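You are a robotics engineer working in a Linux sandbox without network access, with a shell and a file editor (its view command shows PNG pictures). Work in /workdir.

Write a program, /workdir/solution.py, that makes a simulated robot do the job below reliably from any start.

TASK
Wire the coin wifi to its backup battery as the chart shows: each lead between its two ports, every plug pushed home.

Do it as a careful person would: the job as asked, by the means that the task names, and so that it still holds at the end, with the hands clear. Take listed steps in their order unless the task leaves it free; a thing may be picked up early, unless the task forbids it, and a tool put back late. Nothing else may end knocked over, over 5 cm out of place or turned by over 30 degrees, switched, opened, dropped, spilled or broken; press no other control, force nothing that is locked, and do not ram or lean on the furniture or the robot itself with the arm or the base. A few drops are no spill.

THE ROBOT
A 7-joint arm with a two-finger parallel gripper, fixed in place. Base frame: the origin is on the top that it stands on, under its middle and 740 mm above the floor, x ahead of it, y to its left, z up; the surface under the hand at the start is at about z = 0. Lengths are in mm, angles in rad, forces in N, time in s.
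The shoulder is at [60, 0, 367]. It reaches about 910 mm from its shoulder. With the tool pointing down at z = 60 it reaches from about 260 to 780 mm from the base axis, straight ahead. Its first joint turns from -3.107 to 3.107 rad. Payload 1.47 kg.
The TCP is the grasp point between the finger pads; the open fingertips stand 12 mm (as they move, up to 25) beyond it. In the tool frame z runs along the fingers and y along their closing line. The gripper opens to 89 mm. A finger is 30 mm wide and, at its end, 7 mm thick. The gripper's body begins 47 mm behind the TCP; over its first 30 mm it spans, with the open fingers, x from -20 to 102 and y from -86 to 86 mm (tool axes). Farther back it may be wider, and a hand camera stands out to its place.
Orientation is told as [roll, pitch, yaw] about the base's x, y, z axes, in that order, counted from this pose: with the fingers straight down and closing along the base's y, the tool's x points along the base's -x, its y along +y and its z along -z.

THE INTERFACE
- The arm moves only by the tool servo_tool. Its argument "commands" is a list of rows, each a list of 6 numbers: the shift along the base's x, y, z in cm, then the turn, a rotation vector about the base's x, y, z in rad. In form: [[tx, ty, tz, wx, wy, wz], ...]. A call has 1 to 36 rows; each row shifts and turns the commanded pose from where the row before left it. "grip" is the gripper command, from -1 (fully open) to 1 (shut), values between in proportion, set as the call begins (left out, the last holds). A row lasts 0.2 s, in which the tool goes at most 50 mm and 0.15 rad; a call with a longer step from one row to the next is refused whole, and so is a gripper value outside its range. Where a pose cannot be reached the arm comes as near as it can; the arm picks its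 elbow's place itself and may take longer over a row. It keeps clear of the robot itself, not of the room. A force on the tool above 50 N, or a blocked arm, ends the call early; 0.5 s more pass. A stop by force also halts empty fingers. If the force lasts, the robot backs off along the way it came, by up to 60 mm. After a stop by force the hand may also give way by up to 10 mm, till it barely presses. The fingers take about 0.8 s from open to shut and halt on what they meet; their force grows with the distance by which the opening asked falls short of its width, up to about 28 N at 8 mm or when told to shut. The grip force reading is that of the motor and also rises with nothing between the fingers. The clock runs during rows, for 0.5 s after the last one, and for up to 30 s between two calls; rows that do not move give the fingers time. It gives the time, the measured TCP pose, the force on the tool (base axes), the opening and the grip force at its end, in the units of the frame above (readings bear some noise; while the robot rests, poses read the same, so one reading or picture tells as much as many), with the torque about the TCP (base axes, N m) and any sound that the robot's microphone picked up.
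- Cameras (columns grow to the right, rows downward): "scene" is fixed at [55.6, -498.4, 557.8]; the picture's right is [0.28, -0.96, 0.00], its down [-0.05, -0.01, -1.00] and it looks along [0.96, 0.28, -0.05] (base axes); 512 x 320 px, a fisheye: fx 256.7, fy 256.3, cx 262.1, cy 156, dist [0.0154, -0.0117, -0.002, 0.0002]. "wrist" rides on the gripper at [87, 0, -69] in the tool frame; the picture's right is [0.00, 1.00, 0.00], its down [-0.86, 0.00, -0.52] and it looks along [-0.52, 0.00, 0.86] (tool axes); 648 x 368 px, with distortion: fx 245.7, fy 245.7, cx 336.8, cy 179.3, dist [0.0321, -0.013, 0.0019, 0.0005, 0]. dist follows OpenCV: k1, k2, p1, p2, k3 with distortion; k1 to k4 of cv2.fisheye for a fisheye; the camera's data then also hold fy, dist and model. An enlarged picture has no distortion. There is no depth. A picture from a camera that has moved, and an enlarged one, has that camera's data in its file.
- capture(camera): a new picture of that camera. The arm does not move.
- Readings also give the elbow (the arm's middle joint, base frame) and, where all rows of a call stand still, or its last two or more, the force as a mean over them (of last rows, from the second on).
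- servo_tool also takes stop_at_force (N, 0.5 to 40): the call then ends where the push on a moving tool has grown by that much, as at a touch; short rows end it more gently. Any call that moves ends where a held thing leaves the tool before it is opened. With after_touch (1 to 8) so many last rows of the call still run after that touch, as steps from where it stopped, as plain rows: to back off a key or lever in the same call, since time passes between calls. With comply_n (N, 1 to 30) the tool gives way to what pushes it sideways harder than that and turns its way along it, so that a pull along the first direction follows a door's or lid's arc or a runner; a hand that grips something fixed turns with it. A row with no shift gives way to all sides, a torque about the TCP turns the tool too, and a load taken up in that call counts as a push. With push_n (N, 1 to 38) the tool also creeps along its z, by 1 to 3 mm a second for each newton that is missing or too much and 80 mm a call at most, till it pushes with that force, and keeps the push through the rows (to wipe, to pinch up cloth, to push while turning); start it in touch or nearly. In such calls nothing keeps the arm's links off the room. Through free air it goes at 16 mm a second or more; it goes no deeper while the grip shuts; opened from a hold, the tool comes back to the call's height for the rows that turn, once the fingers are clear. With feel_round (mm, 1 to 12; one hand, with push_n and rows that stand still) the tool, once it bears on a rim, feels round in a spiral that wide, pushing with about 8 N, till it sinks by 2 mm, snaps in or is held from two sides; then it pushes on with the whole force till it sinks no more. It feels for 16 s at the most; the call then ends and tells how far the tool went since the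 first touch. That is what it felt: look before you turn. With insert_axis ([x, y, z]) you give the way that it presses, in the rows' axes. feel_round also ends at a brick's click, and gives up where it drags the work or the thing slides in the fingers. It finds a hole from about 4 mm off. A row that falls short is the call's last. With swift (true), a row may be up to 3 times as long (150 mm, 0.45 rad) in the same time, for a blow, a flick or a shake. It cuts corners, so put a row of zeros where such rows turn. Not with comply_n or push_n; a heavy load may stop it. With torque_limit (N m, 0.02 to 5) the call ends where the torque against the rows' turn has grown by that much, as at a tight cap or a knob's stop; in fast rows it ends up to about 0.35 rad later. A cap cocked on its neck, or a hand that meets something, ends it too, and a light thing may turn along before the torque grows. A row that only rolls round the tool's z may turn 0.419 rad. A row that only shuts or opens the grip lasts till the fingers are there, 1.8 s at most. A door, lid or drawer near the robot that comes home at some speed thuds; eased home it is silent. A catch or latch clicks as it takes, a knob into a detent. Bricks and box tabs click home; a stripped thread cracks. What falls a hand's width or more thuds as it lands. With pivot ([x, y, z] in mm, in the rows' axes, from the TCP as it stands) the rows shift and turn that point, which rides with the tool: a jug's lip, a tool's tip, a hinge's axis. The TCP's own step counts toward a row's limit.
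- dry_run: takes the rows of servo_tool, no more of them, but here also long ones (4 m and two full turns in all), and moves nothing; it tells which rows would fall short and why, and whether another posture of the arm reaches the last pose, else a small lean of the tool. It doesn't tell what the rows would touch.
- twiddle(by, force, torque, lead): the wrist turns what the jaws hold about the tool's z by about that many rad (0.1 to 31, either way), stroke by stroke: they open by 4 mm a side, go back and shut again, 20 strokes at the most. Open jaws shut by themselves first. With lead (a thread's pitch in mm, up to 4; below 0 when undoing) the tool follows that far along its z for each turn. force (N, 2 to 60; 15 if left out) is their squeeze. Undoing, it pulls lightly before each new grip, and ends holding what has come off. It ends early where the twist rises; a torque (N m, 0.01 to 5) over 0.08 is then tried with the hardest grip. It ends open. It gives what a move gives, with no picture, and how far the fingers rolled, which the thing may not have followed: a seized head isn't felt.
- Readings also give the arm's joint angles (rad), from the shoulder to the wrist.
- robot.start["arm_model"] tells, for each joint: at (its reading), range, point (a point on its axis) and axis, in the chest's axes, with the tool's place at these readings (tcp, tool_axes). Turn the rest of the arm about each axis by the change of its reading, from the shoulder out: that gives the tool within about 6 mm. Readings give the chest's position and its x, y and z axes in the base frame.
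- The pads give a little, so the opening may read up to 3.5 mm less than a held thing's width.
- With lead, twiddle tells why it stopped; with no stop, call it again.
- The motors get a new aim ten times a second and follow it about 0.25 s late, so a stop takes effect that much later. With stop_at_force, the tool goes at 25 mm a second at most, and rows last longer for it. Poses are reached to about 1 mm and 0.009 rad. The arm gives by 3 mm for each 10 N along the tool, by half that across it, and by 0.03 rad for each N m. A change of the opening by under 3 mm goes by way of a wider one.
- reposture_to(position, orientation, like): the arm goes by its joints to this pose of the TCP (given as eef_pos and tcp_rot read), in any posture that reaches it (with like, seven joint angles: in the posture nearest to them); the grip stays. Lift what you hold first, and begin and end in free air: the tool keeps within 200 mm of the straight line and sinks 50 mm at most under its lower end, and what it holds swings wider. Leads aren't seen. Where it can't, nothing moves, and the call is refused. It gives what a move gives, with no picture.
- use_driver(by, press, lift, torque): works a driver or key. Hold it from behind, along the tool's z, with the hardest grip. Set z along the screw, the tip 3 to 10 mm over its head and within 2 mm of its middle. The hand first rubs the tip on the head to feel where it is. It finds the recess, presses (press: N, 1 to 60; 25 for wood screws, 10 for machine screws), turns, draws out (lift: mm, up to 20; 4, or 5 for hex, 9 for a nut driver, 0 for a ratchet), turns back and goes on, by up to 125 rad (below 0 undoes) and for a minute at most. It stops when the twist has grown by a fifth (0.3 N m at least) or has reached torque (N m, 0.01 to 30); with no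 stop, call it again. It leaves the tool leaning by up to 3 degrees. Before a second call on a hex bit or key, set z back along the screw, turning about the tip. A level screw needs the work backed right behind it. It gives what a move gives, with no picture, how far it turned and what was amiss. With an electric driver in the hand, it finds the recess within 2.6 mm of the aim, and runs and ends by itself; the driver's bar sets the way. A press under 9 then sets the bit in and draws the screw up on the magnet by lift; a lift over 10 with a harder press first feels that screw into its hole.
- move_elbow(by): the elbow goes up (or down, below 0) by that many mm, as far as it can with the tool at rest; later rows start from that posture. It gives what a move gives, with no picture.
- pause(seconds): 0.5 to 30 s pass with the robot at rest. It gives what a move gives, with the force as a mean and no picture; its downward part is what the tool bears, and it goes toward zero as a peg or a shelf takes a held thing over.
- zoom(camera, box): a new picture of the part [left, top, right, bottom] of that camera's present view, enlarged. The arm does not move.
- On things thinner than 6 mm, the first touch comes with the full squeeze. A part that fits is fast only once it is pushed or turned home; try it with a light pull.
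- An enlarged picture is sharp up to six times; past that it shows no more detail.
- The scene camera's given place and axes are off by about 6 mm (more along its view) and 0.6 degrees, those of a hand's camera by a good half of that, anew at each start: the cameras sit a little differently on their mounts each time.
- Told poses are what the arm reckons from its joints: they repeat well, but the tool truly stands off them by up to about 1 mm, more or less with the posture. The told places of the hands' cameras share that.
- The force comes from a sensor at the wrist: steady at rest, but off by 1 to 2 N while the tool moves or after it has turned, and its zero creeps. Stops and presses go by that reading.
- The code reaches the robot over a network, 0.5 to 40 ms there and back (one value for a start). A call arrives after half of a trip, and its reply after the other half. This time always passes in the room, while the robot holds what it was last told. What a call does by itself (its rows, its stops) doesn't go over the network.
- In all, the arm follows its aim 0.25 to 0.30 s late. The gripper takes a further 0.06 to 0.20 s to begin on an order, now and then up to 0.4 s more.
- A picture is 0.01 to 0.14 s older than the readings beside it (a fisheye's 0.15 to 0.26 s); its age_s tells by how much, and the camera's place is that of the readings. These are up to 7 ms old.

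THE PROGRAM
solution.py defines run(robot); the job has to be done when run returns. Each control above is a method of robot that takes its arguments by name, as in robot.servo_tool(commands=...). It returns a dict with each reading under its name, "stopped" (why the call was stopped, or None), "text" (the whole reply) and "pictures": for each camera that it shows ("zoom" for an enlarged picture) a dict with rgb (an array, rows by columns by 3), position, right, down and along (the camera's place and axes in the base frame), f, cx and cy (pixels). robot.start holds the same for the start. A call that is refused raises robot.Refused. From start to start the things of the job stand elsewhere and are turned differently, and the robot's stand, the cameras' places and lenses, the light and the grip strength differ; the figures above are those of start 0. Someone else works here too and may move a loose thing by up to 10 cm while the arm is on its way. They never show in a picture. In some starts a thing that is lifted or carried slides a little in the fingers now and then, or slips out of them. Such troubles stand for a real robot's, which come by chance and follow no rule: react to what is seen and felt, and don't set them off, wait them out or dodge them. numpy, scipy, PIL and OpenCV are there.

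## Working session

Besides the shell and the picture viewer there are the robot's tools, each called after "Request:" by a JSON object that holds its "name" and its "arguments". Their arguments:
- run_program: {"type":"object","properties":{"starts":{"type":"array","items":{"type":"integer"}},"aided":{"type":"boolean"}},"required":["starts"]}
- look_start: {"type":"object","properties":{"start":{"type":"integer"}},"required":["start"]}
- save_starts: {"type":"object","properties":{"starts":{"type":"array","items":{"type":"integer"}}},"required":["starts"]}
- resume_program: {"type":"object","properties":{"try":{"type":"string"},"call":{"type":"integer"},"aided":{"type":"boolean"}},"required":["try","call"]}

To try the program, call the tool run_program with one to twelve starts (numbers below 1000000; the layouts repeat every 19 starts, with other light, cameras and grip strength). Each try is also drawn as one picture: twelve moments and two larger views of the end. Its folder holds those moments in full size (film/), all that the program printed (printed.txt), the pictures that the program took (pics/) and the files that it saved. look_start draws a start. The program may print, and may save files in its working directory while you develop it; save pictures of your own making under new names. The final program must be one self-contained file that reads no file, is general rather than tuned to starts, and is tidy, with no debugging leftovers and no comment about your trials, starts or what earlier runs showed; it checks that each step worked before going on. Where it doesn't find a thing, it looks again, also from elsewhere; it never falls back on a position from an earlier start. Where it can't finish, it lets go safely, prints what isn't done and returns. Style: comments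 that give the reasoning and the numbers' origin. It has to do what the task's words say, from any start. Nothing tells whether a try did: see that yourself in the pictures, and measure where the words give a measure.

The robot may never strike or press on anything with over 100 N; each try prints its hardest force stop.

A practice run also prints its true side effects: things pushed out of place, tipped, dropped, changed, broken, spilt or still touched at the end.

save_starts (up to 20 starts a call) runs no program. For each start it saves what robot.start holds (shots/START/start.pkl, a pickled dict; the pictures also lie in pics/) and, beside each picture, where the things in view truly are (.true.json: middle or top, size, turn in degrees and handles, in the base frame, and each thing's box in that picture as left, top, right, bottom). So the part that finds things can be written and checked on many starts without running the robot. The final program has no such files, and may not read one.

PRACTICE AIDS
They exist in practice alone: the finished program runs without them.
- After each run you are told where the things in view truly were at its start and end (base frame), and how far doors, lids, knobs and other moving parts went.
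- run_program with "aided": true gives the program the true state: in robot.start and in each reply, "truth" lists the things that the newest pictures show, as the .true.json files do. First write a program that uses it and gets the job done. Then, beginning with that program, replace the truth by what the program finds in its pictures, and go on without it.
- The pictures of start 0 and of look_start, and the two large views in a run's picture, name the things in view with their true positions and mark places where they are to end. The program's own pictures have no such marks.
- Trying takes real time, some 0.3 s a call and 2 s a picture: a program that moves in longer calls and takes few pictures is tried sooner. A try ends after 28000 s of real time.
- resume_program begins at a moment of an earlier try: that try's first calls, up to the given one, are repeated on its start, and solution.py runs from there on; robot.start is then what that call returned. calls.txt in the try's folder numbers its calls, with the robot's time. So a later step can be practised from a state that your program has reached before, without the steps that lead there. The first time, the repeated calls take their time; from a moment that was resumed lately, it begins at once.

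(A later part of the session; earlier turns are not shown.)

```bash
cd /workdir/w; cat src/g_plug.py src/h_map.py
```

```text
# ------------------------------------------------------------ measuring plugs

EDGE_RADIUS = 2.0   # of the plug's body


def plug_solids(kind):
    """Corner points of the body (less its rounded edges) and of the boot."""
    core = kind.half - EDGE_RADIUS
    body = grid([EDGE_RADIUS - kind.length, -EDGE_RADIUS], [-core, core], [-core, core])
    ring = turn("x", np.linspace(0, 2 * np.pi, 12, endpoint=False)) @ UP
    boot = np.vstack([ring * kind.boot - [kind.length, 0, 0],
                      ring * BOOT_END - [kind.length + BOOT_LENGTH, 0, 0]])
    return body, boot


def hull_distance(pixels, corners):
    """Distance of pixels from the convex hull of the corners, below zero inside it."""
    corners = corners[cv2.convexHull(corners.astype(np.float32), returnPoints=False)[:, 0]]
    ex, ey = (np.roll(corners, -1, 0) - corners).T
    dx, dy = pixels[:, :1] - corners[:, 0], pixels[:, 1:] - corners[:, 1]
    part = np.clip((dx * ex + dy * ey) / (ex * ex + ey * ey + 1e-9), 0, 1)
    distance = np.sqrt(((dx - part * ex) ** 2 + (dy - part * ey) ** 2).min(1))
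    return np.where((ex * dy - ey * dx >= 0).all(1), -distance, distance)


class Patch:
    """The pixels of a view round the place where a plug is expected."""

    def __init__(self, view, colour, pose, margin):
        self.view, self.solids = view, plug_solids(PLUGS[colour])
        corners = pose.out(np.vstack(self.solids))
        self.mm = max(view.camera.into(corners)[:, 2].mean(), 30) / view.focal[0]
        outline = view.project(corners)
        stride = max(1, int(max(0.3, margin / 12) / self.mm))
        low = np.maximum(outline.min(0) - margin / self.mm, 0).astype(int)
        high = np.minimum(outline.max(0) + margin / self.mm, view.raw.shape[1::-1]).astype(int)
        self.pixels = grid(np.arange(low[0], high[0], stride), np.arange(low[1], high[1], stride))
        index = tuple(self.pixels.T[::-1].astype(int))
        self.own = view.mask(colour)[index]
        foreign = cv2.dilate(view.other_leads(colour), np.ones((5, 5)))[index] > 0.5
        self.usable = ~foreign & (view.unhidden[index] > 0)
        # The wire bends any way, so a cone behind the boot is left out of the comparison.
        rim = self.solids[1][12:]
        cone = view.project(pose.out(np.vstack([rim, rim * [1, 3, 3] - [20, 0, 0]])))
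        self.usable &= hull_distance(self.pixels, cone) > 0
        if unit(pose.into(view.camera.p))[0] > 0.5:   # from ahead, the bare pin covers part of the body
            kind = PLUGS[colour]
            pin = grid([0, kind.pin], *[[-kind.boot, kind.boot]] * 2)   # it is about as thick as the boot
            self.usable &= hull_distance(self.pixels, view.project(pose.out(pin))) > 0

    def distance(self, pose):
        """Each pixel's distance in mm from the outline that the plug has in this pose."""
        body, boot = (hull_distance(self.pixels, self.view.project(pose.out(solid))) * self.mm
                      for solid in self.solids)
        return np.minimum(body - EDGE_RADIUS, boot)

    def misfit(self, pose, blur):
        drawn = 0.5 - 0.5 * np.tanh(self.distance(pose) / max(blur, self.mm))
        return (drawn - self.own) * self.usable * np.sqrt(2000 / max(len(self.pixels), 1))

    def agreement(self, pose):
        """1 if the plug's colour fills its outline and ends there, less otherwise."""
        distance, slack = self.distance(pose), 0.6 + self.mm
        inside = (distance < -slack) & self.usable
        halo = (distance > slack) & (distance < slack + 2) & self.usable
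        if inside.sum() < 8 or halo.sum() < 8:
            return 0.0
        return self.own[inside].mean() - self.own[halo].mean()


def fit_plug(views, colour, guess, spread, blurs):
    """Move the plug's model till its outline matches the colour in all views.

    spread tells how far the guess may be off along and about the plug's axes; the fit
    runs once for each of the blurs (mm). Returns the pose and the worst agreement.
    """
    spread, x = np.array(spread, float), np.zeros(6)
    for blur in blurs:
        patches = [Patch(view, colour, guess @ Pose.from_vector(x * spread), 2.5 + 3 * blur) for view in views]

        def misfit(x):
            pose = guess @ Pose.from_vector(x * spread)
            return np.concatenate([patch.misfit(pose, blur) for patch in patches] + [x * (0.5 + blur)])

        x = least_squares(misfit, x, max_nfev=15, ftol=1e-4).x
    pose = guess @ Pose.from_vector(x * spread)
    return pose, min(patch.agreement(pose) for patch in patches)


def held_edge(view, colour, pose, top):
    """How far above its place in this pose the plug's outline ends, at its top front or
    its bottom rear edge (measured along the plug's z); None if no edge shows.

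    The pads mirror the plug's colour and glare bleaches its top, so fit_plug is of no use
    between the fingers. Here a faint tint is enough, but it has to span their gap.
    """
    kind, outward = PLUGS[colour], 1 if top else -1
    x = -EDGE_RADIUS if top else EDGE_RADIUS - kind.length
    ray = unit(pose.into(view.camera.p) - (x, 0, outward * kind.half))
    edge = outward * (kind.half - EDGE_RADIUS + EDGE_RADIUS / abs(ray[0]))   # where the ray grazes
    ys, zs = np.linspace(1 - kind.half, kind.half - 1, 48), outward * np.arange(-12, 12, 0.1)
    tint = view.tint(colour)
    # The glossy top mirrors what stands ahead: red turns brown and blue purple there.
    # Both mixes vanish for grey, and the second one for the orange coin box too.
    if top and colour == "red":
        tint = view.rgb @ np.float32([1, -1, 0]) / (view.rgb.max(-1) + 0.15)
    elif top and colour == "blue":
        tint = np.maximum(tint, view.rgb @ np.float32([0.45, -1, 0.55]) / (view.rgb.max(-1) + GRAIN))
    tint = view.sample(tint, pose.out(grid([x], ys, edge + zs))).reshape(len(ys), -1)
    # Below the plug, its wire covers the middle, and another wire may hide one corner.
    profiles = [np.median(tint, axis=0)] if top else np.percentile(np.split(tint, 2), 22, axis=1)
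    found = []
    for profile in profiles:
        # At the outline the tint falls by 0.25 or more within a millimetre, and stays low.
        fall = -10 * ndimage.gaussian_filter1d(np.clip(profile, 0, 0.4), 3, order=1)
        fall[:-10] *= ramp(profile[10:], 0.28, 0.13)
        best = fall[10:-10].argmax() + 10
        if fall[best] > 0.1:
            near = best + np.arange(-5, 4)
            found.append(zs[near[ndimage.gaussian_filter1d(profile, 2, order=1)[near].argmin()]])
    return min(found, key=abs, default=None)


def fit_held_plug(view, colour, guess, spread):
    """Correct a held plug's pose from its two edges; None if they do not show.

    Between the pads it can only slide (x, z) and pitch. The edges give two equations for
    these three, so the least change, in units of spread, is taken.
    """
    kind, spread, pose = PLUGS[colour], np.array(spread), guess
    corners = np.array([[0, 0, kind.half], [-kind.length, 0, -kind.half]])
    for _ in range(3):
        offsets = [held_edge(view, colour, pose, top) for top in (True, False)]
        if None in offsets:
            return None
        rays = corners - pose.into(view.camera.p)
        slope = -rays[:, 2] / rays[:, 0]
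        effect = np.column_stack([slope, np.ones(2), slope * corners[:, 2] - corners[:, 0] + MIDDLE[0]])
        dx, dz, pitch = spread * np.linalg.lstsq(effect * spread, offsets, rcond=None)[0]
        pose = pose @ Pose(MIDDLE + (dx, 0, dz), turn("y", pitch)) @ Pose(-MIDDLE)
    return pose


# ------------------------------------------------------------- finding leads

MAP_CELL = 2.0
TABLE_BACK = -200.0   # behind the robot stands another bench, with coloured clutter


@dataclass
class Lead:
    """What a look over the table showed of one lead."""
    wire: np.ndarray   # points on the table that have its colour
    plugs: list        # rough poses of its loose plugs, the surest first


def map_leads(views, row, disproved):
    """Find the leads on the table before and beside the row (the router's front frame).

    disproved lists the places where a close look found no plug; two such looks rule one out.
    """
    xs, ys = np.arange(-480, 110, MAP_CELL), np.arange(-640, 640, MAP_CELL)
    points = row.out(grid(xs, ys, [6])).reshape(len(xs), len(ys), 3)
    leads = {}
    for colour, kind in PLUGS.items():
        share = share_of_colour(views, colour, points) * (points[..., 0] > TABLE_BACK)
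        # Specks are dropped; a wire's piece between two crossings is still larger.
        pieces, _ = ndimage.label(share > 0.35, np.ones((3, 3)))
        wire = (pieces > 0) & (np.bincount(pieces.ravel())[pieces] >= 12)
        found = [identify_plug(views, colour, Pose(points[i, j] * [1, 1, 0] + kind.half * UP, row.R @ turn("z", heading)))
                 for i, j, heading in thick_places(share)]
        plugs = []
        for score, pose in sorted(found, key=lambda entry: -entry[0]):
            known, refuted = (sum(np.linalg.norm(pose.out(MIDDLE) - other.out(MIDDLE)) < 15 for other in others)
                              for others in (plugs, disproved))
            if score > 0.55 and not known and refuted < 2:
                plugs.append(pose)
        leads[colour] = Lead(points[wire], plugs)
    return leads


def identify_plug(views, colour, middle):
    """Fit a plug to a thick place and tell its ends apart; returns a score and its pose."""
    seeing = [view for view in views if view.sample(view.unhidden, middle.out(grid([-25, 25], [0], [0]))).all()]
    if not seeing:
        return 0.0, middle
    for blur in (2.5, 1.2):
        # The boot and the wire have the plug's colour; the pin has not.
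        ahead, behind = (share_of_colour(seeing, colour, middle.out(
            grid(side * np.arange(19, 36, 2), np.arange(-8, 9, 2), [0]))).mean() for side in (1, -1))
        guess = middle @ Pose(R=turn("z", np.pi * (ahead > behind))) @ Pose(-MIDDLE)
        pose, agreement = fit_plug(seeing, colour, guess, (8, 8, 2, 0.05, 0.05, 0.3), (blur,))
        middle = pose @ Pose(MIDDLE)
    return agreement - min(ahead, behind), pose


def thick_places(share):
    """Cells and headings (modulo half a turn) where a plug's body fits into a colour map."""
    steps = np.arange(-8, 9) * MAP_CELL
    around = grid(steps, steps, [0]).reshape(len(steps), len(steps), 3)
    headings, fills = np.radians(np.arange(0, 180, 10)), []
    for heading in headings:
        along, across, _ = np.moveaxis(np.abs(around @ turn("z", heading)), -1, 0)
        body = ramp(along, 15, 13) * ramp(across, 8, 6)
        fills.append(cv2.filter2D(share, -1, body / body.sum(), borderType=cv2.BORDER_CONSTANT))
    best, which, places = np.max(fills, axis=0), np.argmax(fills, axis=0), []
    while best.max() > 0.55 and len(places) < 5:   # a bare wire fills less than half
        i, j = np.unravel_index(best.argmax(), best.shape)
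        places.append((i, j, headings[which[i, j]]))
        cv2.circle(best, (int(j), int(i)), round(30 / MAP_CELL), 0, -1)
    return places


def trace_wire(wire, start):
    """The wire's course in steps of 5 mm, from its point nearest to start to its far end."""
    _, kept = np.unique(np.round(wire[:, :2] / 4), axis=0, return_index=True)
    points = wire[kept]
    spans = cdist(points, points)
    # Hops bridge what other things hide; their extra cost keeps the way on the wire.
    costs = np.where(spans < 100, spans + np.maximum(spans - 7, 0) ** 2 / 8, 0)
    first = np.linalg.norm(points[:, :2] - start[:2], axis=1).argmin()
    far, came_from = dijkstra(costs, indices=first, return_predecessors=True)
    way = [np.where(np.isfinite(far), far, 0).argmax()]
    while came_from[way[-1]] >= 0:
        way.append(came_from[way[-1]])
    near = cdist(points[way[::-1]], wire) < 8   # the mean of these is the wire's middle
    course = near @ wire / near.sum(1, keepdims=True)
    run = np.r_[0, np.linalg.norm(np.diff(course, axis=0), axis=1).cumsum()]
    return np.column_stack([np.interp(np.arange(0, run[-1] + 1, 5), run, column) for column in course.T])
```

```bash
cd /workdir/w; head -c 29000 src/i_job.py
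```

```text
# ------------------------------------------------------------------ gripping

OPEN_GAP = 26.0       # 5 mm or more on each side of a plug, yet narrow among the wires
CARRY_HEIGHT = 80.0   # of a carried plug; seated plugs and their wires reach up to 58
SNAG_FORCE = 5.0      # dragging a lead takes under 1 N, and a latched plug stands 12 N
CRAMPED = 70.0        # nearer to a casing than this, the hand's knuckles do not fit beside it
FRONT_FREE = 3.5      # the fingers end this far short of the plug's front and let it go home


def tip_corners(gap):
    outer = gap / 2 + FINGER_THICKNESS
    return TIP + grid([-FINGER_WIDTH / 2, FINGER_WIDTH / 2], [-outer, outer], [0])


@dataclass(frozen=True)
class Grip:
    """A way to set the fingers astride a lead."""
    lean: float          # of the fingers toward the pin
    roll: float = 0.0    # about the lead; it tilts the hand away from a device beside it
    flip: bool = False   # the camera on the pin's side

    def at(self, spot, depth, floor=1.0):
        """The tool pose at a spot (x along the lead). The fingertips go at most depth
        below the spot and stay floor above the table."""
        rolled = spot.R @ turn("x", self.roll)
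        axes = rolled @ hand_axes(np.pi * self.flip, self.lean)
        pose = Pose(spot.p - axes @ TIP, axes)
        to_depth = depth - FINGER_WIDTH / 2 * abs(np.sin(self.lean))
        to_floor = (pose.out(tip_corners(OPEN_GAP))[:, 2].min() - floor) / rolled[2, 2]
        return pose.shifted(-rolled[:, 2] * min(to_depth, to_floor))


def other_grips(rolls):
    """Grips that do for moving a lead over the table, the firmest first (rolls in degrees)."""
    return [Grip(np.radians(lean), np.radians(roll), flip)
            for roll in rolls for lean in (0, 20, -20, 40) for flip in (False, True)]


def above(grip, height):
    """The pose from which the fingers come down on a grip without moving across the lead."""
    closing = grip.R[:, 1]
    return grip.shifted(height * unit(UP - closing * closing[2]))


def way_down(grip):
    near = above(grip, 28)
    return [near.shifted(UP * max(TRAVEL_HEIGHT - near.p[2], 20)), near, grip]


def lying_flat(pose, height):
    return Pose(pose.p * [1, 1, 0] + height * UP, turn("z", pose.heading))


def steps_between(start, end):
    """Poses after start up to end, near enough to each other for Arm.plan."""
    shift, spin = start.step_to(end)
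    count = int(np.ceil(max(np.linalg.norm(shift) / 80, np.linalg.norm(spin) / 0.42, 2)))
    return [start.toward(end, k / count) for k in range(1, count + 1)]


# ---------------------------------------------------------- one end of a lead

class Connection:
    """Brings one plug of a lead into one port."""

    def __init__(self, job, colour, device, label):
        self.job, self.arm, self.eye = job, job.arm, job.eye
        self.colour, self.kind = colour, PLUGS[colour]
        self.device, self.label = device, label
        self.home = False
        self.turns = 0         # how often it has been worked on
        self.early_pulls = 0   # how often its plug was moved before its turn
        self.setbacks = 0      # failures since its wire was last pulled to a new lie
        self.missed = []       # places where the fingers failed to catch its wire
        self.held = None       # the held plug's pose in the tool frame
        self.grip, self.roll = Grip(LEAN), 0.0   # for plugging in; see choose_approach

    def __str__(self):
        return f"{self.colour} lead to {self.device} {self.label}"

    @property
    def port(self):
        return port_pose(self.job.fronts, self.device, self.label)

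    @property
    def partner(self):
        return next(c for c in self.job.connections if c.colour == self.colour and c is not self)

    def rolled(self, place):
        return place @ Pose(R=turn("x", self.roll))

    def stand_off(self, height):
        """A place before the port, just so far off that the camera sees the hole over the plug."""
        distance = np.interp(np.degrees(self.grip.lean), [14, 25], [30, 50])
        return self.port @ Pose((-distance, 0, height - PORT_HEIGHT))

    def holding_at(self, place):
        """The tool pose that has the held plug at this place, rolled as it is to go in."""
        return self.rolled(place) @ self.held.inverse()

    # -- looking

    def zoom_on(self, plug, margin):
        return self.eye.zoom(plug.out(grid([-40 - margin, 13 + margin], [-8 - margin, 8 + margin], [-8, 8])))

    def go_over_plug(self, rough):
        """Bring the camera over a plug, with nothing in between if possible. A lamp's glare
        can bleach its top, so after a setback it is seen from another side."""
        heading = rough.heading + np.radians((0, 70, -70)[self.setbacks % 3])
        poses = [self.eye.pose_to_see(rough.p, heading + np.radians(angle), np.radians(dip), distance)
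                 for dip, distance in ((68, 215), (55, 300)) for angle in (0, 40, -40, 90, -90, 180)]
        sights = [np.linspace(rough.out(MIDDLE), pose.out(self.eye.mount.p), 30)[2:] for pose in poses]
        unblocked = [pose for pose, sight in zip(poses, sights) if self.arm.room.clearance(sight, 10) > 0]
        return self.arm.go(unblocked) or self.arm.go(poses)

    def look_at_plug(self, rough):
        """Measure the loose plug below the camera; returns its pose and the view."""
        view = self.zoom_on(rough, 24)
        end_for_end = rough @ Pose(2 * MIDDLE, turn("z", np.pi))
        plug, agreement = max((fit_plug([view], self.colour, guess, (10, 10, 1, 0.05, 0.05, 0.3), (4, 1.5, 0.5))
                               for guess in (rough, end_for_end)), key=lambda fit: fit[1])
        print("top", agreement, rough.into(plug.p)) #dbg
        if agreement < 0.6:
            self.job.disproved.append(rough)
            raise Trouble("the plug is not where it was seen")
        return plug, view

    def look_at_port(self):
        """The pose of the plug that sticks in the port, or None."""
        front = self.job.fronts[self.device]
        if not self.arm.go([self.eye.pose_to_see(front.out((10, 0, PORT_HEIGHT)), front.heading + np.radians(angle),
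                                                 np.radians(dip), 290)
                            for dip in (60, 45) for angle in (0, 20, -20, 40, -40, 65, -65)]):
            raise Trouble("there is no place to see the port from")
        view = self.zoom_on(self.port, 16)
        view.hide(self.port.out(grid([0, 40], [-9, 9], [-8, 8])))   # its mirror image in the glossy casing
        plug, agreement = fit_plug([view], self.colour, self.rolled(self.port),
                                   (8, 0.5, 0.2, 0.1, 0.05, 0.05), (4, 1.5, 0.4))
        print("in port", self, agreement, self.port.into(plug.p)) #dbg
        return plug if agreement > 0.6 else None

    def other_wire_within(self, view, points):
        return np.count_nonzero(view.sample(view.other_leads(self.colour), points) > 0.7) > 5

    def other_wires(self, leads):
        return np.vstack([lead.wire for colour, lead in leads.items() if colour != self.colour])

    def wire_course(self, plug, leads):
        return trace_wire(leads[self.colour].wire, plug.out((-self.kind.length - BOOT_LENGTH, 0, 0)))

    # -- planning

    def grip_pose(self, plug, grip, floor=1.0):
        spot = plug @ Pose((-FRONT_FREE - FINGER_WIDTH / 2 * np.cos(grip.lean), 0, 0))
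        return grip.at(spot, self.kind.half - 1, floor)

    def choose_approach(self):
        """Settle how the hand stands at the port. Less lean lifts the camera over what is
        behind it, and a round pin lets the hand tilt toward the robot at a far port."""
        rated = []
        for more_lean, roll in np.radians(grid([0, -6, -11], [0] if self.label in FLAT_PORTS else range(-45, 46, 15))):
            self.grip, self.roll = Grip(LEAN + more_lean), roll
            _, cost = self.arm.plan([self.grip_pose(self.rolled(place), self.grip)
                                     for place in (self.stand_off(CARRY_HEIGHT), self.stand_off(PORT_HEIGHT), self.port)])
            rated.append((cost + 30 * (abs(more_lean) + abs(roll)), self.grip, self.roll))
        _, self.grip, self.roll = min(rated, key=lambda entry: entry[0])
        print("approach", self, np.degrees([self.grip.lean, self.roll]), _) #dbg

    def ways_to_port(self, start):
        """Ways for a lifted plug to before the port, each a list of its poses. They run
        straight, or bow out from the row or in toward the robot."""
        end = self.stand_off(CARRY_HEIGHT)
        inward = level(azimuth(self.arm.kin.shoulder - start.p))
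        # Turned through the heading toward its other end, the lead would get a curl. That
        # does no harm to the contact, but it is kept as a last resort.
        outward = azimuth(self.port.p - self.partner.port.p)
        spins = [wrap(end.heading - outward) - wrap(start.heading - outward)]
        if self.turns >= 3 and abs(spins[0]) > 2.6:
            spins.append(spins[0] - np.sign(spins[0]) * 2 * np.pi)
        for spin in spins:
            count = int(np.ceil(max(np.linalg.norm(end.p - start.p) / 80, abs(spin) / 0.42, 2)))
            for bow in (0, -50 * end.ahead, -100 * end.ahead, 100 * inward):
                yield [Pose(start.p + part * (end.p - start.p) + bow * np.sin(np.pi * part),
                            turn("z", start.heading + part * spin) @ turn("x", part ** 2 * self.roll))
                       for part in np.linspace(0, 1, count + 1)]

    def plan_to_port(self, plug):
        """Postures that lead down to a loose plug (three of them) and carry it to before
        the port; None if there are none."""
        pose = self.grip_pose(plug, self.grip)
        hand = plug.inverse() @ pose
        if self.arm.plan(way_down(pose))[0]:
            for way in self.ways_to_port(lying_flat(plug, CARRY_HEIGHT)):
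                chain, _ = self.arm.plan(way_down(pose) + [place @ hand for place in way + [self.rolled(self.port)]])
                if chain:
                    return chain[:-1]
        return None

    def fenced_off(self, start, end, leads):
        """Does the loop of a finished lead lie across the straight way between two points?"""
        way = np.linspace(start[:2], end[:2], 60)
        return any(cdist(way, leads[c.colour].wire[:, :2]).min(initial=np.inf) < 6
                   for c in self.job.connections if c.home and c.partner.home)

    def place_cost(self, plug, place, leads):
        """How bad it is to lay the plug down at this place."""
        ahead, aside, _ = self.job.row.into(place.out(MIDDLE))
        crowd = cdist(place.out(grid([-40, -20, 0], [0], [0])), self.other_wires(leads)).min(initial=np.inf)
        reach = np.linalg.norm((place.p - self.arm.kin.shoulder)[:2])
        cost = (np.linalg.norm(place.p - plug.p) / 100 + 3 * ramp(crowd, 35, 10) + 4 * ramp(-ahead, 130, 50)
                + abs(wrap(place.heading - plug.heading)) + abs(wrap(place.heading - self.port.heading))
                + 9 * ramp(-ahead, 280, 380) + 9 * ramp(abs(aside), 380, 520)   # the table's edges
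                + 4 * ramp(reach, 300, 150) + 4 * ramp(reach, 650, 800)
                + 4 * self.fenced_off(place.p, self.port.p, leads))
        if self.partner.home:   # the lead must not be pulled taut
            now, then = np.linalg.norm([plug.p, place.p] - self.partner.port.out((-60, 0, 0)), axis=1)
            cost += 0.2 * max(then - max(now, 220), 0)
        return cost

    def better_places(self, plug, leads, spin=0.0, lever=0.0):
        """Poses near the plug's and turned by spin, best first, from which it can be taken
        to its port even if it ends up turned a little. lever is the distance from the plug
        at which its wire is gripped, or 0 for a grip on the plug itself."""
        plug = lying_flat(plug, self.kind.half)

        def cost(place):
            along, across, _ = plug.into(place.p)
            pushed = max(along if lever else -along, 0)   # a pushed wire buckles
            return self.place_cost(plug, place, leads) + pushed / (20 if lever else 80) + abs(across) * lever / 8000

        places = [plug.shifted(distance * level(heading)) @ Pose(R=turn("z", spin))
                  for distance, heading in grid([50, 85, 120, 170], np.radians(np.arange(0, 360, 30)))]
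        places.sort(key=cost)
        for place in places[:24]:
            if all(self.plan_to_port(place @ Pose(R=turn("z", off))) for off in (0.15, -0.15)):
                yield place
        if lever:   # any better lie will do, as the plug can then be taken and turned
            yield from places[:2]

    # -- handling

    def take(self, plug, top_view, chain, grip):
        """Close the fingers on a loose plug. The chain begins with the way down to it."""
        arm, half = self.arm, self.kind.half
        arm.travel(chain[0])
        arm.take_posture(chain[1])
        # The second view gives the height, and shows if the plug has been moved meanwhile.
        plug, agreement = fit_plug([top_view, self.zoom_on(plug, 14)], self.colour, plug,
                                   (4, 4, 3, 0.12, 0.12, 0.15), (1.5, 0.4))
        print("both", agreement, plug.p, np.degrees(Rotation.from_matrix(plug.R).as_euler("xyz"))) #dbg
        if agreement < 0.7:
            raise Trouble("two looks at the plug disagree")
        if plug.out(MIDDLE)[2] < half + 1.5 and plug.R[2, 2] > np.cos(0.1):
            plug = lying_flat(plug, half)
        else:   # it rests on a wire; the pads will take out its roll
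            plug = Pose(plug.p, turn("z", plug.heading) @ turn("y", -np.arcsin(plug.ahead[2])))
        # Fingers that stay above a wire beside the plug do not pinch it.
        swept = self.grip_pose(plug, grip).out(TIP + grid(np.arange(-16, 17), np.arange(-21, 22), [0]))
        crowded = self.setbacks % 2 or self.other_wire_within(top_view, swept[swept[:, 2] < 7])
        self.close_on(plug @ Pose(R=turn("x", grip.roll)),
                      self.grip_pose(plug, grip, 2 * WIRE_RADIUS + 0.7 if crowded and not grip.roll else 1.0))
        print("closed", crowded, arm.gap) #dbg

    def close_on(self, plug, pose):
        arm = self.arm
        arm.slide(above(pose, 18))
        arm.slide(pose, speed=25, stop_at_force=6)
        if np.linalg.norm(arm.pose.p - pose.p) > 4.5:
            raise Trouble("the fingers met something on their way down")
        arm.set_gap(0)
        self.held = arm.pose.inverse() @ plug
        self.held.p[1] = 0   # the pads centre it
        askew = 2 * self.kind.half * abs(plug.R[2, 1])   # tilted pads may hold it by its edges
        if not -1.0 < arm.gap - 2 * self.kind.half < 1.0 + askew:
            self.held = None
            raise Trouble(f"the fingers closed to {arm.gap} mm, which is not the plug's width")

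    def check_held(self):
        if self.arm.gap < 2 * self.kind.half - 3:
            self.held = None
            raise Trouble("the plug slipped out of the fingers")

    def measure_held(self):
        """See how the plug sits in the fingers now; it may have slid on the way."""
        self.check_held()
        guess = self.arm.pose @ self.held
        view = self.eye.zoom(guess.out(grid([-40, 0], [-14, 14], [-18, 20])))
        plug = fit_held_plug(view, self.colour, guess, (2.0, 2.0, 0.1))
        if plug is None:
            raise Trouble("the plug does not show between the fingers")
        print("held", guess.into(plug.p), np.degrees(Pose().step_to(guess.inverse() @ plug)[1][1])) #dbg
        self.held = view.tool.inverse() @ plug
        reach = self.held.into(tip_corners(0))[:, 0].max()
        if not -12 < reach < 0 or self.arm.room.hand_clearance(self.holding_at(self.port)) < -3:
            raise Trouble("the plug sits badly in the fingers")

    def follow(self, chain):
        """Carry the plug through these postures, feeling for a snagged lead."""
        arm = self.arm
        for posture in chain:
            before = arm.joints
            arm.slide(arm.kin.pose(posture), stop_at_force=SNAG_FORCE)
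            self.check_held()
            if arm.reading["stopped"]:
                arm.slide(arm.kin.pose(before))
                raise Trouble("the lead is snagged")
            # In a straight move the arm picks its own elbow. If that is far from the planned
            # one, the step, now known to be free, is made again by the joints.
            astray = np.abs(posture - arm.joints).max()
            if astray > 0.6:
                arm.take_posture(before)
            if astray > 0.12:
                arm.take_posture(posture)

    def release(self):
        self.held = None
        self.arm.set_gap(OPEN_GAP)
        self.arm.slide(self.arm.aim @ Pose((0, 0, -35)))

    def put_down(self):
        """Lay the held plug on the table, clear of the fronts, and let go."""
        arm, row = self.arm, self.job.row
        plug = arm.aim @ self.held
        if plug.p[2] > 25:
            arm.slide(arm.aim.shifted(-row.ahead * max(row.into(plug.p)[0] + 70, 0)), stop_at_force=8)
            plug = arm.aim @ self.held
            arm.slide(arm.aim.shifted(UP * (self.kind.half - plug.p[2])), stop_at_force=4)
        self.release()

    # -- plugging in

    def carry(self, chain):
        arm = self.arm
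        plug = arm.aim @ self.held
        arm.slide(arm.aim.shifted(6 * UP - 15 * plug.ahead), speed=60)   # sheds a wire that lies on the pin
        self.follow(chain)

    def standing_out(self):
        return -self.port.into(self.arm.pose.out(self.held.p))[0]

    def press(self, force):
        """Push along the port's axis with this force, then ease off (a stop by force does that itself)."""
        arm, ahead = self.arm, self.port.ahead
        # The arm gives by up to a millimetre for each newton, so the aim lies well beyond.
        if arm.slide(arm.aim.shifted(ahead * (self.standing_out() + force)), speed=6, stop_at_force=force):
            arm.slide(arm.aim.shifted(ahead * ((arm.pose.p - arm.aim.p) @ ahead)))
        print("push", self.port.into(arm.pose.out(self.held.p)), arm.sounds, arm.force @ self.port.R) #dbg

    def push(self):
        """Push the plug home; True if it is latched afterwards."""
        arm = self.arm
        self.press(13)
        if self.standing_out() > self.kind.pin - 2.5:
            return False   # the pin bears on the casing
        # The detent takes 7 N, and the friction of a pin that leans on the hole's side comes on top.
        for force in (18, 25):
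            self.press(force)
            if "snap" in arm.sounds:
                return True
        # No snap, so it may have been latched already: then it withstands a pull.
        return self.standing_out() < 3 and not arm.slide(arm.aim.shifted(-9 * self.port.ahead), speed=5,
                                                         stop_at_force=SNAG_FORCE)

    def line_up(self):
        """Bring the pin's tip to just before the hole."""
        arm, port = self.arm, self.port
        arm.slide(self.holding_at(self.stand_off(CARRY_HEIGHT)))
        self.measure_held()
        arm.slide(self.holding_at(self.stand_off(PORT_HEIGHT)))
        # Seen from this posture, the hole shares the errors of the arm and the camera with the plug.
        view = self.eye.zoom(port.out(grid([0], [0], [-22, 22])))
        score, shift = peak(port_likeness(view, port, self.device, self.label, 4, 8 if self.label in FLAT_PORTS else 6))
        print("port", score, shift) #dbg
        goal = self.holding_at(port @ Pose(shift * (score > 0.7) - (self.kind.pin + 4, 0, 0)))
        arm.slide(goal, speed=60)
        for _ in range(2):   # the arm stops up to a millimetre off its aim
            miss = goal.out(self.held.p) - arm.pose.out(self.held.p)
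            print("miss", miss @ port.R) #dbg
            if np.linalg.norm(np.cross(miss, port.ahead)) > 0.25:
                arm.slide(arm.aim.shifted(miss))

    def insert(self):
        arm, port = self.arm, self.port
        for _ in range(3):
            self.line_up()
            arm.sounds = ""
            if self.push():
                return self.finish()
            arm.servo([STILL] * 3, push_n=8, feel_round=4, insert_axis=port.ahead.tolist())
            print("felt", port.into(arm.pose.out(self.held.p)), arm.sounds) #dbg
            arm.aim = arm.pose   # feeling round leaves the hand askew
            arm.slide(self.holding_at(Pose(arm.pose.out(self.held.p), port.R)))
            if self.push():
                return self.finish()
            arm.slide(arm.aim.shifted(-20 * port.ahead), speed=20, stop_at_force=8)
        raise Trouble("the plug does not go in")

    def finish(self):
        self.release()
        self.home = True

    def push_again(self, plug):
        """Take hold of a plug that sticks in the port, and push it home."""
        pose = self.grip_pose(plug, self.grip)
        chain, _ = self.arm.plan(way_down(pose))
        if not chain:
            raise Trouble("the hand cannot get at the plug in the port")
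        self.arm.travel(chain[0])
        self.close_on(plug, pose)
        self.arm.sounds = ""
        if not self.push():
            raise Trouble("the plug does not latch")
        self.finish()

    # -- freeing a plug

    def move_by_plug(self, plug, top_view, leads):
        """Lay the plug down at a better place, with whatever grip gets at it."""
        arm = self.arm
        places = [place for spin in np.radians([0, 35, -35, 70, -70])
                  for place in islice(self.better_places(plug, leads, spin), 1)]
        places.sort(key=lambda place: self.place_cost(plug, place, leads))
        for grip in other_grips((0, 10, -10, 17, -17)):
            pose = self.grip_pose(plug, grip)
            held = pose.inverse() @ plug @ Pose(R=turn("x", grip.roll))
            for place in places if arm.reaches(pose) else ():
                way = steps_between(above(pose, 20), place.shifted(20 * UP) @ held.inverse())
                chain, _ = arm.plan(way_down(pose) + way)
                if chain:
                    print("move by plug", grip, self.job.row.into(plug.p), self.job.row.into(place.p)) #dbg
                    self.take(plug, top_view, chain, grip)
                    arm.slide(above(arm.aim, 20), speed=60)
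                    self.follow(chain[3:])
                    arm.slide(place @ self.held.inverse(), stop_at_force=4)
                    self.release()
                    return True
        return False

    def wire_holds(self, plug, leads):
        """The spots on the plug's wire, each with a grip, where the open fingers fit in."""
        course = self.wire_course(plug, leads)
        spots = [Pose(course[k] * [1, 1, 0] + WIRE_RADIUS * UP, turn("z", azimuth(course[k - 2] - course[k + 2])))
                 for k in range(4, min(len(course) - 20, 70), 3)]
        shunned = np.vstack([self.other_wires(leads), *self.missed])
        room_needed = np.linalg.norm(tip_corners(OPEN_GAP)[0] - TIP) + 1
        return [(spot, grip) for spot in spots if cdist([spot.p], shunned).min(initial=np.inf) > room_needed
                for grip in other_grips((0,)) if self.arm.reaches(grip.at(spot, WIRE_RADIUS, 0))]

    def move_by_wire(self, plug, leads, over_loops=False):
        """Pull the plug to a better place by its wire; over_loops lets the fingers cross finished leads."""
        holds = self.wire_holds(plug, leads)
        if not holds:
            return False
        for place in islice(self.better_places(plug, leads, lever=np.linalg.norm(holds[0][0].p - plug.p)),
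                            8 if over_loops else 3):
            shift = (place.p - plug.p) * [1, 1, 0]
            # Sideways, the plug follows only a grip close to it. Backward, a grip farther
            # off keeps the slack from buckling next to the plug and turning it.
            best = max(-shift @ plug.ahead, 0) ** 2 / np.linalg.norm(shift)
            for spot, grip in sorted(holds, key=lambda hold: abs(np.linalg.norm(hold[0].p - plug.p) - best)):
                lever, stretched = np.linalg.norm([spot.p - plug.p, spot.p + shift - plug.p], axis=1)
                stays_slack = lever > 130 and stretched < lever + 25
                if stays_slack or (not over_loops and self.fenced_off(spot.p, spot.p + shift, leads)):
                    continue
                pose = grip.at(spot, WIRE_RADIUS, 0)
                chain, _ = self.arm.plan(way_down(pose) + steps_between(pose, pose.shifted(shift)))
                if chain:
                    print("move by wire", round(np.linalg.norm(spot.p - plug.p)), grip, self.job.row.into(plug.p), self.job.row.into(place.p), "OVER" * over_loops) #dbg
                    self.pull_wire(spot, grip, chain, shift)
                    return True
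        return False

    def pull_wire(self, spot, grip, chain, shift):
        arm, self.setbacks = self.arm, 0
        arm.travel(chain[0])
        # Seen along its length, the wire's place across does not depend on its height.
        around = grid(np.arange(-14, 15), np.arange(-18, 19), [0])
        view = self.eye.zoom(spot.out(1.5 * around))
        on_wire = around[view.sample(view.mask(self.colour), spot.out(around)) > 0.5]
        if len(on_wire) < 40:
            raise Trouble("the wire is not where it was seen")
        slope, aside = np.polyfit(on_wire[:, 0], on_wire[:, 1], 1)
        self.touch_down(grip.at(spot @ Pose((0, aside, 0), turn("z", np.clip(slope, -0.2, 0.2))), WIRE_RADIUS, 0))
        arm.set_gap(0)
        print("wire", aside, slope, arm.gap) #dbg
        if arm.gap < 1:   # on a wire it reads 2 to 3.7 mm
            self.missed.append(spot.p)
            raise Trouble("the fingers missed the wire")
        arm.slide(above(arm.aim, 8), speed=60)   # over the other wires
        arm.slide(arm.aim.shifted(shift), stop_at_force=SNAG_FORCE)
        print("towed", arm.gap) #dbg
        self.release()

    def touch_down(self, pose):
        """Lower the fingertips till they feel the table, and lift them just off it."""
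        self.arm.slide(above(pose, 14))
        self.arm.slide(above(pose, -2), speed=12, stop_at_force=3)
        self.arm.slide(above(self.arm.aim, 0.5))

    def rake(self, plug, leads):
        """With shut fingers, draw a lead away from the fronts where no grip fits beside them."""
        arm, row = self.arm, self.job.row
        shift = -CRAMPED * row.ahead
        points = row.into([plug.out(MIDDLE), *self.wire_course(plug, leads)[:60:2]])
        for ahead, aside, _ in points[points[:, 0] > -CRAMPED]:
            for lean in np.radians([25, 35, 14]):
                half_tip = FINGER_WIDTH / 2 * np.cos(lean)
                behind = ahead + self.kind.half + 2.5 + half_tip
                spot = row @ Pose((behind, aside, 0))
                if behind + half_tip > -3 or self.fenced_off(spot.p, spot.p + shift, leads):
                    continue
                pose = Grip(lean).at(spot, 0, 0)
                chain, _ = arm.plan(way_down(pose) + steps_between(pose, pose.shifted(shift)))
                if chain:
                    print("move by rake", ahead, aside, lean) #dbg
                    self.setbacks = 0
                    arm.travel(chain[0])
                    arm.set_gap(0)
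                    self.touch_down(pose)
                    arm.slide(arm.aim.shifted(shift), stop_at_force=SNAG_FORCE)
                    self.release()
                    return True
        return False

    def drag(self, plug, leads):
        """Move the plug without taking hold of it, by the tidiest means that is possible."""
        return (self.move_by_wire(plug, leads) or self.rake(plug, leads)
                or self.move_by_wire(plug, leads, over_loops=True))

    # -- the whole step

    def hemmed_in(self, plug, view, leads):
        """Lifted from under a wire or out of a loop, the lead would hook round the other one;
        and another plug close by leaves no room for a finger."""
        spine = plug.out(grid(np.arange(-self.kind.length - BOOT_LENGTH - 4, 0, 0.5), [-0.5, 0.5], [3]))
        neighbours = [other for colour, lead in leads.items() if colour != self.colour for other in lead.plugs]
        return (self.other_wire_within(view, spine) or self.fenced_off(plug.p, self.port.p, leads)
                or any(np.linalg.norm(other.out(MIDDLE) - plug.out(MIDDLE)) < 28 for other in neighbours))

    def advance(self, rough, leads):
        """Plug in the loose plug seen at this pose, or else make that possible."""
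        rough = lying_flat(rough, self.kind.half)
        if not self.go_over_plug(rough):
            if not self.drag(rough, leads):
                raise Trouble("the plug and its wire are out of reach")
            return
        plug, view = self.look_at_plug(rough)
        hemmed_in, chain = self.hemmed_in(plug, view, leads), self.plan_to_port(plug)
        print("hemmed", hemmed_in, "chain", bool(chain), self.job.row.into(plug.p), np.degrees(wrap(plug.heading - self.job.row.heading))) #dbg
        # The means take turns, so that n
```

```bash
cd /workdir/w; tail -c +29001 src/i_job.py
```

```text
one which does not help is tried over and over.
        by_wire = self.setbacks >= 2 or (self.turns % 4 < 3 if hemmed_in else not chain and self.turns % 2 == 0)
        if by_wire and self.move_by_wire(plug, leads):
            return
        if chain:
            self.take(plug, view, chain, self.grip)
            self.carry(chain[3:])
            self.insert()
        elif not (self.move_by_plug(plug, view, leads) or self.drag(plug, leads)):
            raise Trouble("the hand can get neither at the plug nor at its wire")


# ------------------------------------------------------------- the whole job

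class Job:
    def __init__(self, robot):
        self.arm = Arm(robot)
        self.eye = Eye(self.arm)
        self.fronts = {}
        self.disproved = []   # poses of supposed plugs that a close look did not bear out
        self.connections = [Connection(self, colour, *end) for colour, ends in CHART.items() for end in ends]

    @property
    def row(self):
        return self.fronts["router"]

    def survey(self):
        self.fronts = find_row(self.arm, self.eye)
        self.arm.set_gap(OPEN_GAP)
        find_ports(self.arm, self.eye, self.fronts)
        for connection in self.connections:
            self.arm.room.set_devices(self.fronts, [c.port for c in self.connections if c is not connection])
            connection.choose_approach()

    def look_over_table(self, colour):
        """Map the leads, from more places while a loose plug of this colour is missing."""
        loose = sum(c.colour == colour and not c.home for c in self.connections)
        views, leads = [], None
        # The fingers hide what is beyond the point looked at: ahead, aside, degrees turned.
        for stations in (((20, 170, 0), (20, -220, 0)), ((-60, 330, 55), (-60, -380, -55)), ((-170, 0, 0),)):
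            for ahead, aside, turned in stations:
                if self.arm.go([self.eye.pose_to_see(self.row.out((ahead, aside, 0)), self.row.heading + np.radians(turned + angle),
                                                     np.radians(dip), 430)
                                for angle in (0, 25, -25, 50, -50) for dip in (64, 54)]):
                    views.append(self.eye.look())
                    self.hide_fixtures(views[-1])
            if views:
                leads = map_leads(views, self.row, self.disproved)
                if len(leads[colour].plugs) >= loose:
                    break
        if leads is None:
            raise Trouble("there is no place to see the table from")
        return leads

    def hide_fixtures(self, view):
        """Keep the navy mast, the print on the casings and the seated plugs out of the map."""
        xs, ys, _ = np.transpose(MAST)
        for height in range(100, 450, 50):   # piece by piece, as it may pass behind the camera
            piece = grid(xs, ys, [height, height + 50])
            if view.camera.into(piece)[:, 2].min() > 0:
                view.hide(piece)
        for name, kind in DEVICES.items():
            view.hide(self.fronts[name].out(grid([0, kind.depth], [-kind.width / 2, kind.width / 2], [15, kind.height])))
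        for connection in self.connections:
            if connection.home:
                view.hide(connection.port.out(grid([-32, 0], [-10, 10], [-10, 10])))

    def would_be_shut_in(self, end, plug):
        """Is a loose plug too close to a casing or the robot's plate to be taken to its port
        once the other leads are in?"""
        room = self.arm.room
        room.set_devices(self.fronts)
        cramped = room.clearance([plug.out(MIDDLE) + CRAMPED * UP], 0) < CRAMPED
        room.set_devices(self.fronts, [c.port for c in self.connections if c.colour != end.colour])
        shut_in = cramped and not end.plan_to_port(plug)
        self.update_room()
        return shut_in

    def clear_corners(self, colour, leads):
        """A finished lead can keep the hand from a cramped plug and from its wire too. So before
        the lead of this colour goes in, such a plug is pulled into the open; True if one was."""
        for other in PLUGS:
            ends = [c for c in self.connections if c.colour == other != colour and not c.home]
            for plug in leads[other].plugs[:len(ends)]:
                end = min(ends, key=lambda c: np.linalg.norm(c.port.p - plug.p))
                plug = lying_flat(plug, end.kind.half)
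                if end.early_pulls < 2 and self.would_be_shut_in(end, plug):
                    end.early_pulls += 1
                    print("move by clearing", end, self.row.into(plug.p)) #dbg
                    if end.drag(plug, leads):
                        return True
        return False

    def work_on(self, connection):
        leads = self.look_over_table(connection.colour)
        if self.clear_corners(connection.colour, leads):
            return
        lead, partner = leads[connection.colour], connection.partner
        side = unit(connection.port.p - partner.port.p)
        plugs = lead.plugs[:1 if partner.home else 2]
        print("==", connection, len(lead.plugs)) #dbg
        known_end = partner.port.p
        if len(plugs) == 1 and not partner.home and (plugs[0].p - lead.wire.mean(0)) @ side < 0:
            known_end = plugs.pop().p   # the only plug in sight is the other end's
        if plugs:
            connection.advance(max(plugs, key=lambda plug: plug.p @ side), leads)
            return
        stuck = connection.look_at_port()
        if stuck:
            connection.push_again(stuck)
            return
        if len(lead.wire) < 100:
            raise Trouble("the lead is not in sight")
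        # The plug is hidden, presumably just beyond the end of what shows of its wire.
        course = trace_wire(lead.wire, known_end)
        onward = unit(course[-1] - course[-min(6, len(course))])
        if not connection.drag(Pose(course[-1] + 40 * onward, turn("z", azimuth(onward))), leads):
            raise Trouble("the plug is hidden and its wire out of reach")

    def inspect(self, connection):
        plug = connection.look_at_port()
        if plug is None:
            connection.home = False
        elif connection.port.into(plug.p)[0] < -1.8:   # the look is good to about a millimetre
            connection.home = False
            self.update_room()
            connection.push_again(plug)

    def update_room(self):
        self.arm.room.set_devices(self.fronts, [c.port for c in self.connections if c.home])

    def attempt(self, step, connection):
        """Run a step; if it goes wrong, leave the hand empty and free."""
        self.update_room()
        try:
            step(connection)
        except (Trouble, self.arm.robot.Refused) as trouble:
            print(f"{connection}: {trouble}")
            if connection.held:
                connection.put_down()
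            elif abs(self.arm.gap - OPEN_GAP) > 3:
                connection.release()
            connection.setbacks += 1
        connection.turns += 1

    def wire_up(self):
        """Work through the connections, then inspect them all, till nothing is left to do."""
        while True:
            left = [c for c in self.connections if not c.home and c.turns < 16]
            if left:
                # Four goes at one connection, then it is the others' turn.
                self.attempt(self.work_on, min(left, key=lambda c: c.turns // 4))
                continue
            done = [c for c in self.connections if c.home]
            for connection in sorted(done, key=lambda c: self.row.into(c.port.p)[1]):
                self.attempt(self.inspect, connection)
            if all(c.home for c in done):
                return


def run(robot):
    job = Job(robot)
    try:
        job.survey()
        job.wire_up()
    except (Trouble, robot.Refused) as trouble:
        print(f"Stopped: {trouble}")
    job.arm.rise(200)
    left = [str(c) for c in job.connections if not c.home]
    print("Not done: " + "; ".join(left) if left else "All six plugs are home.")
```

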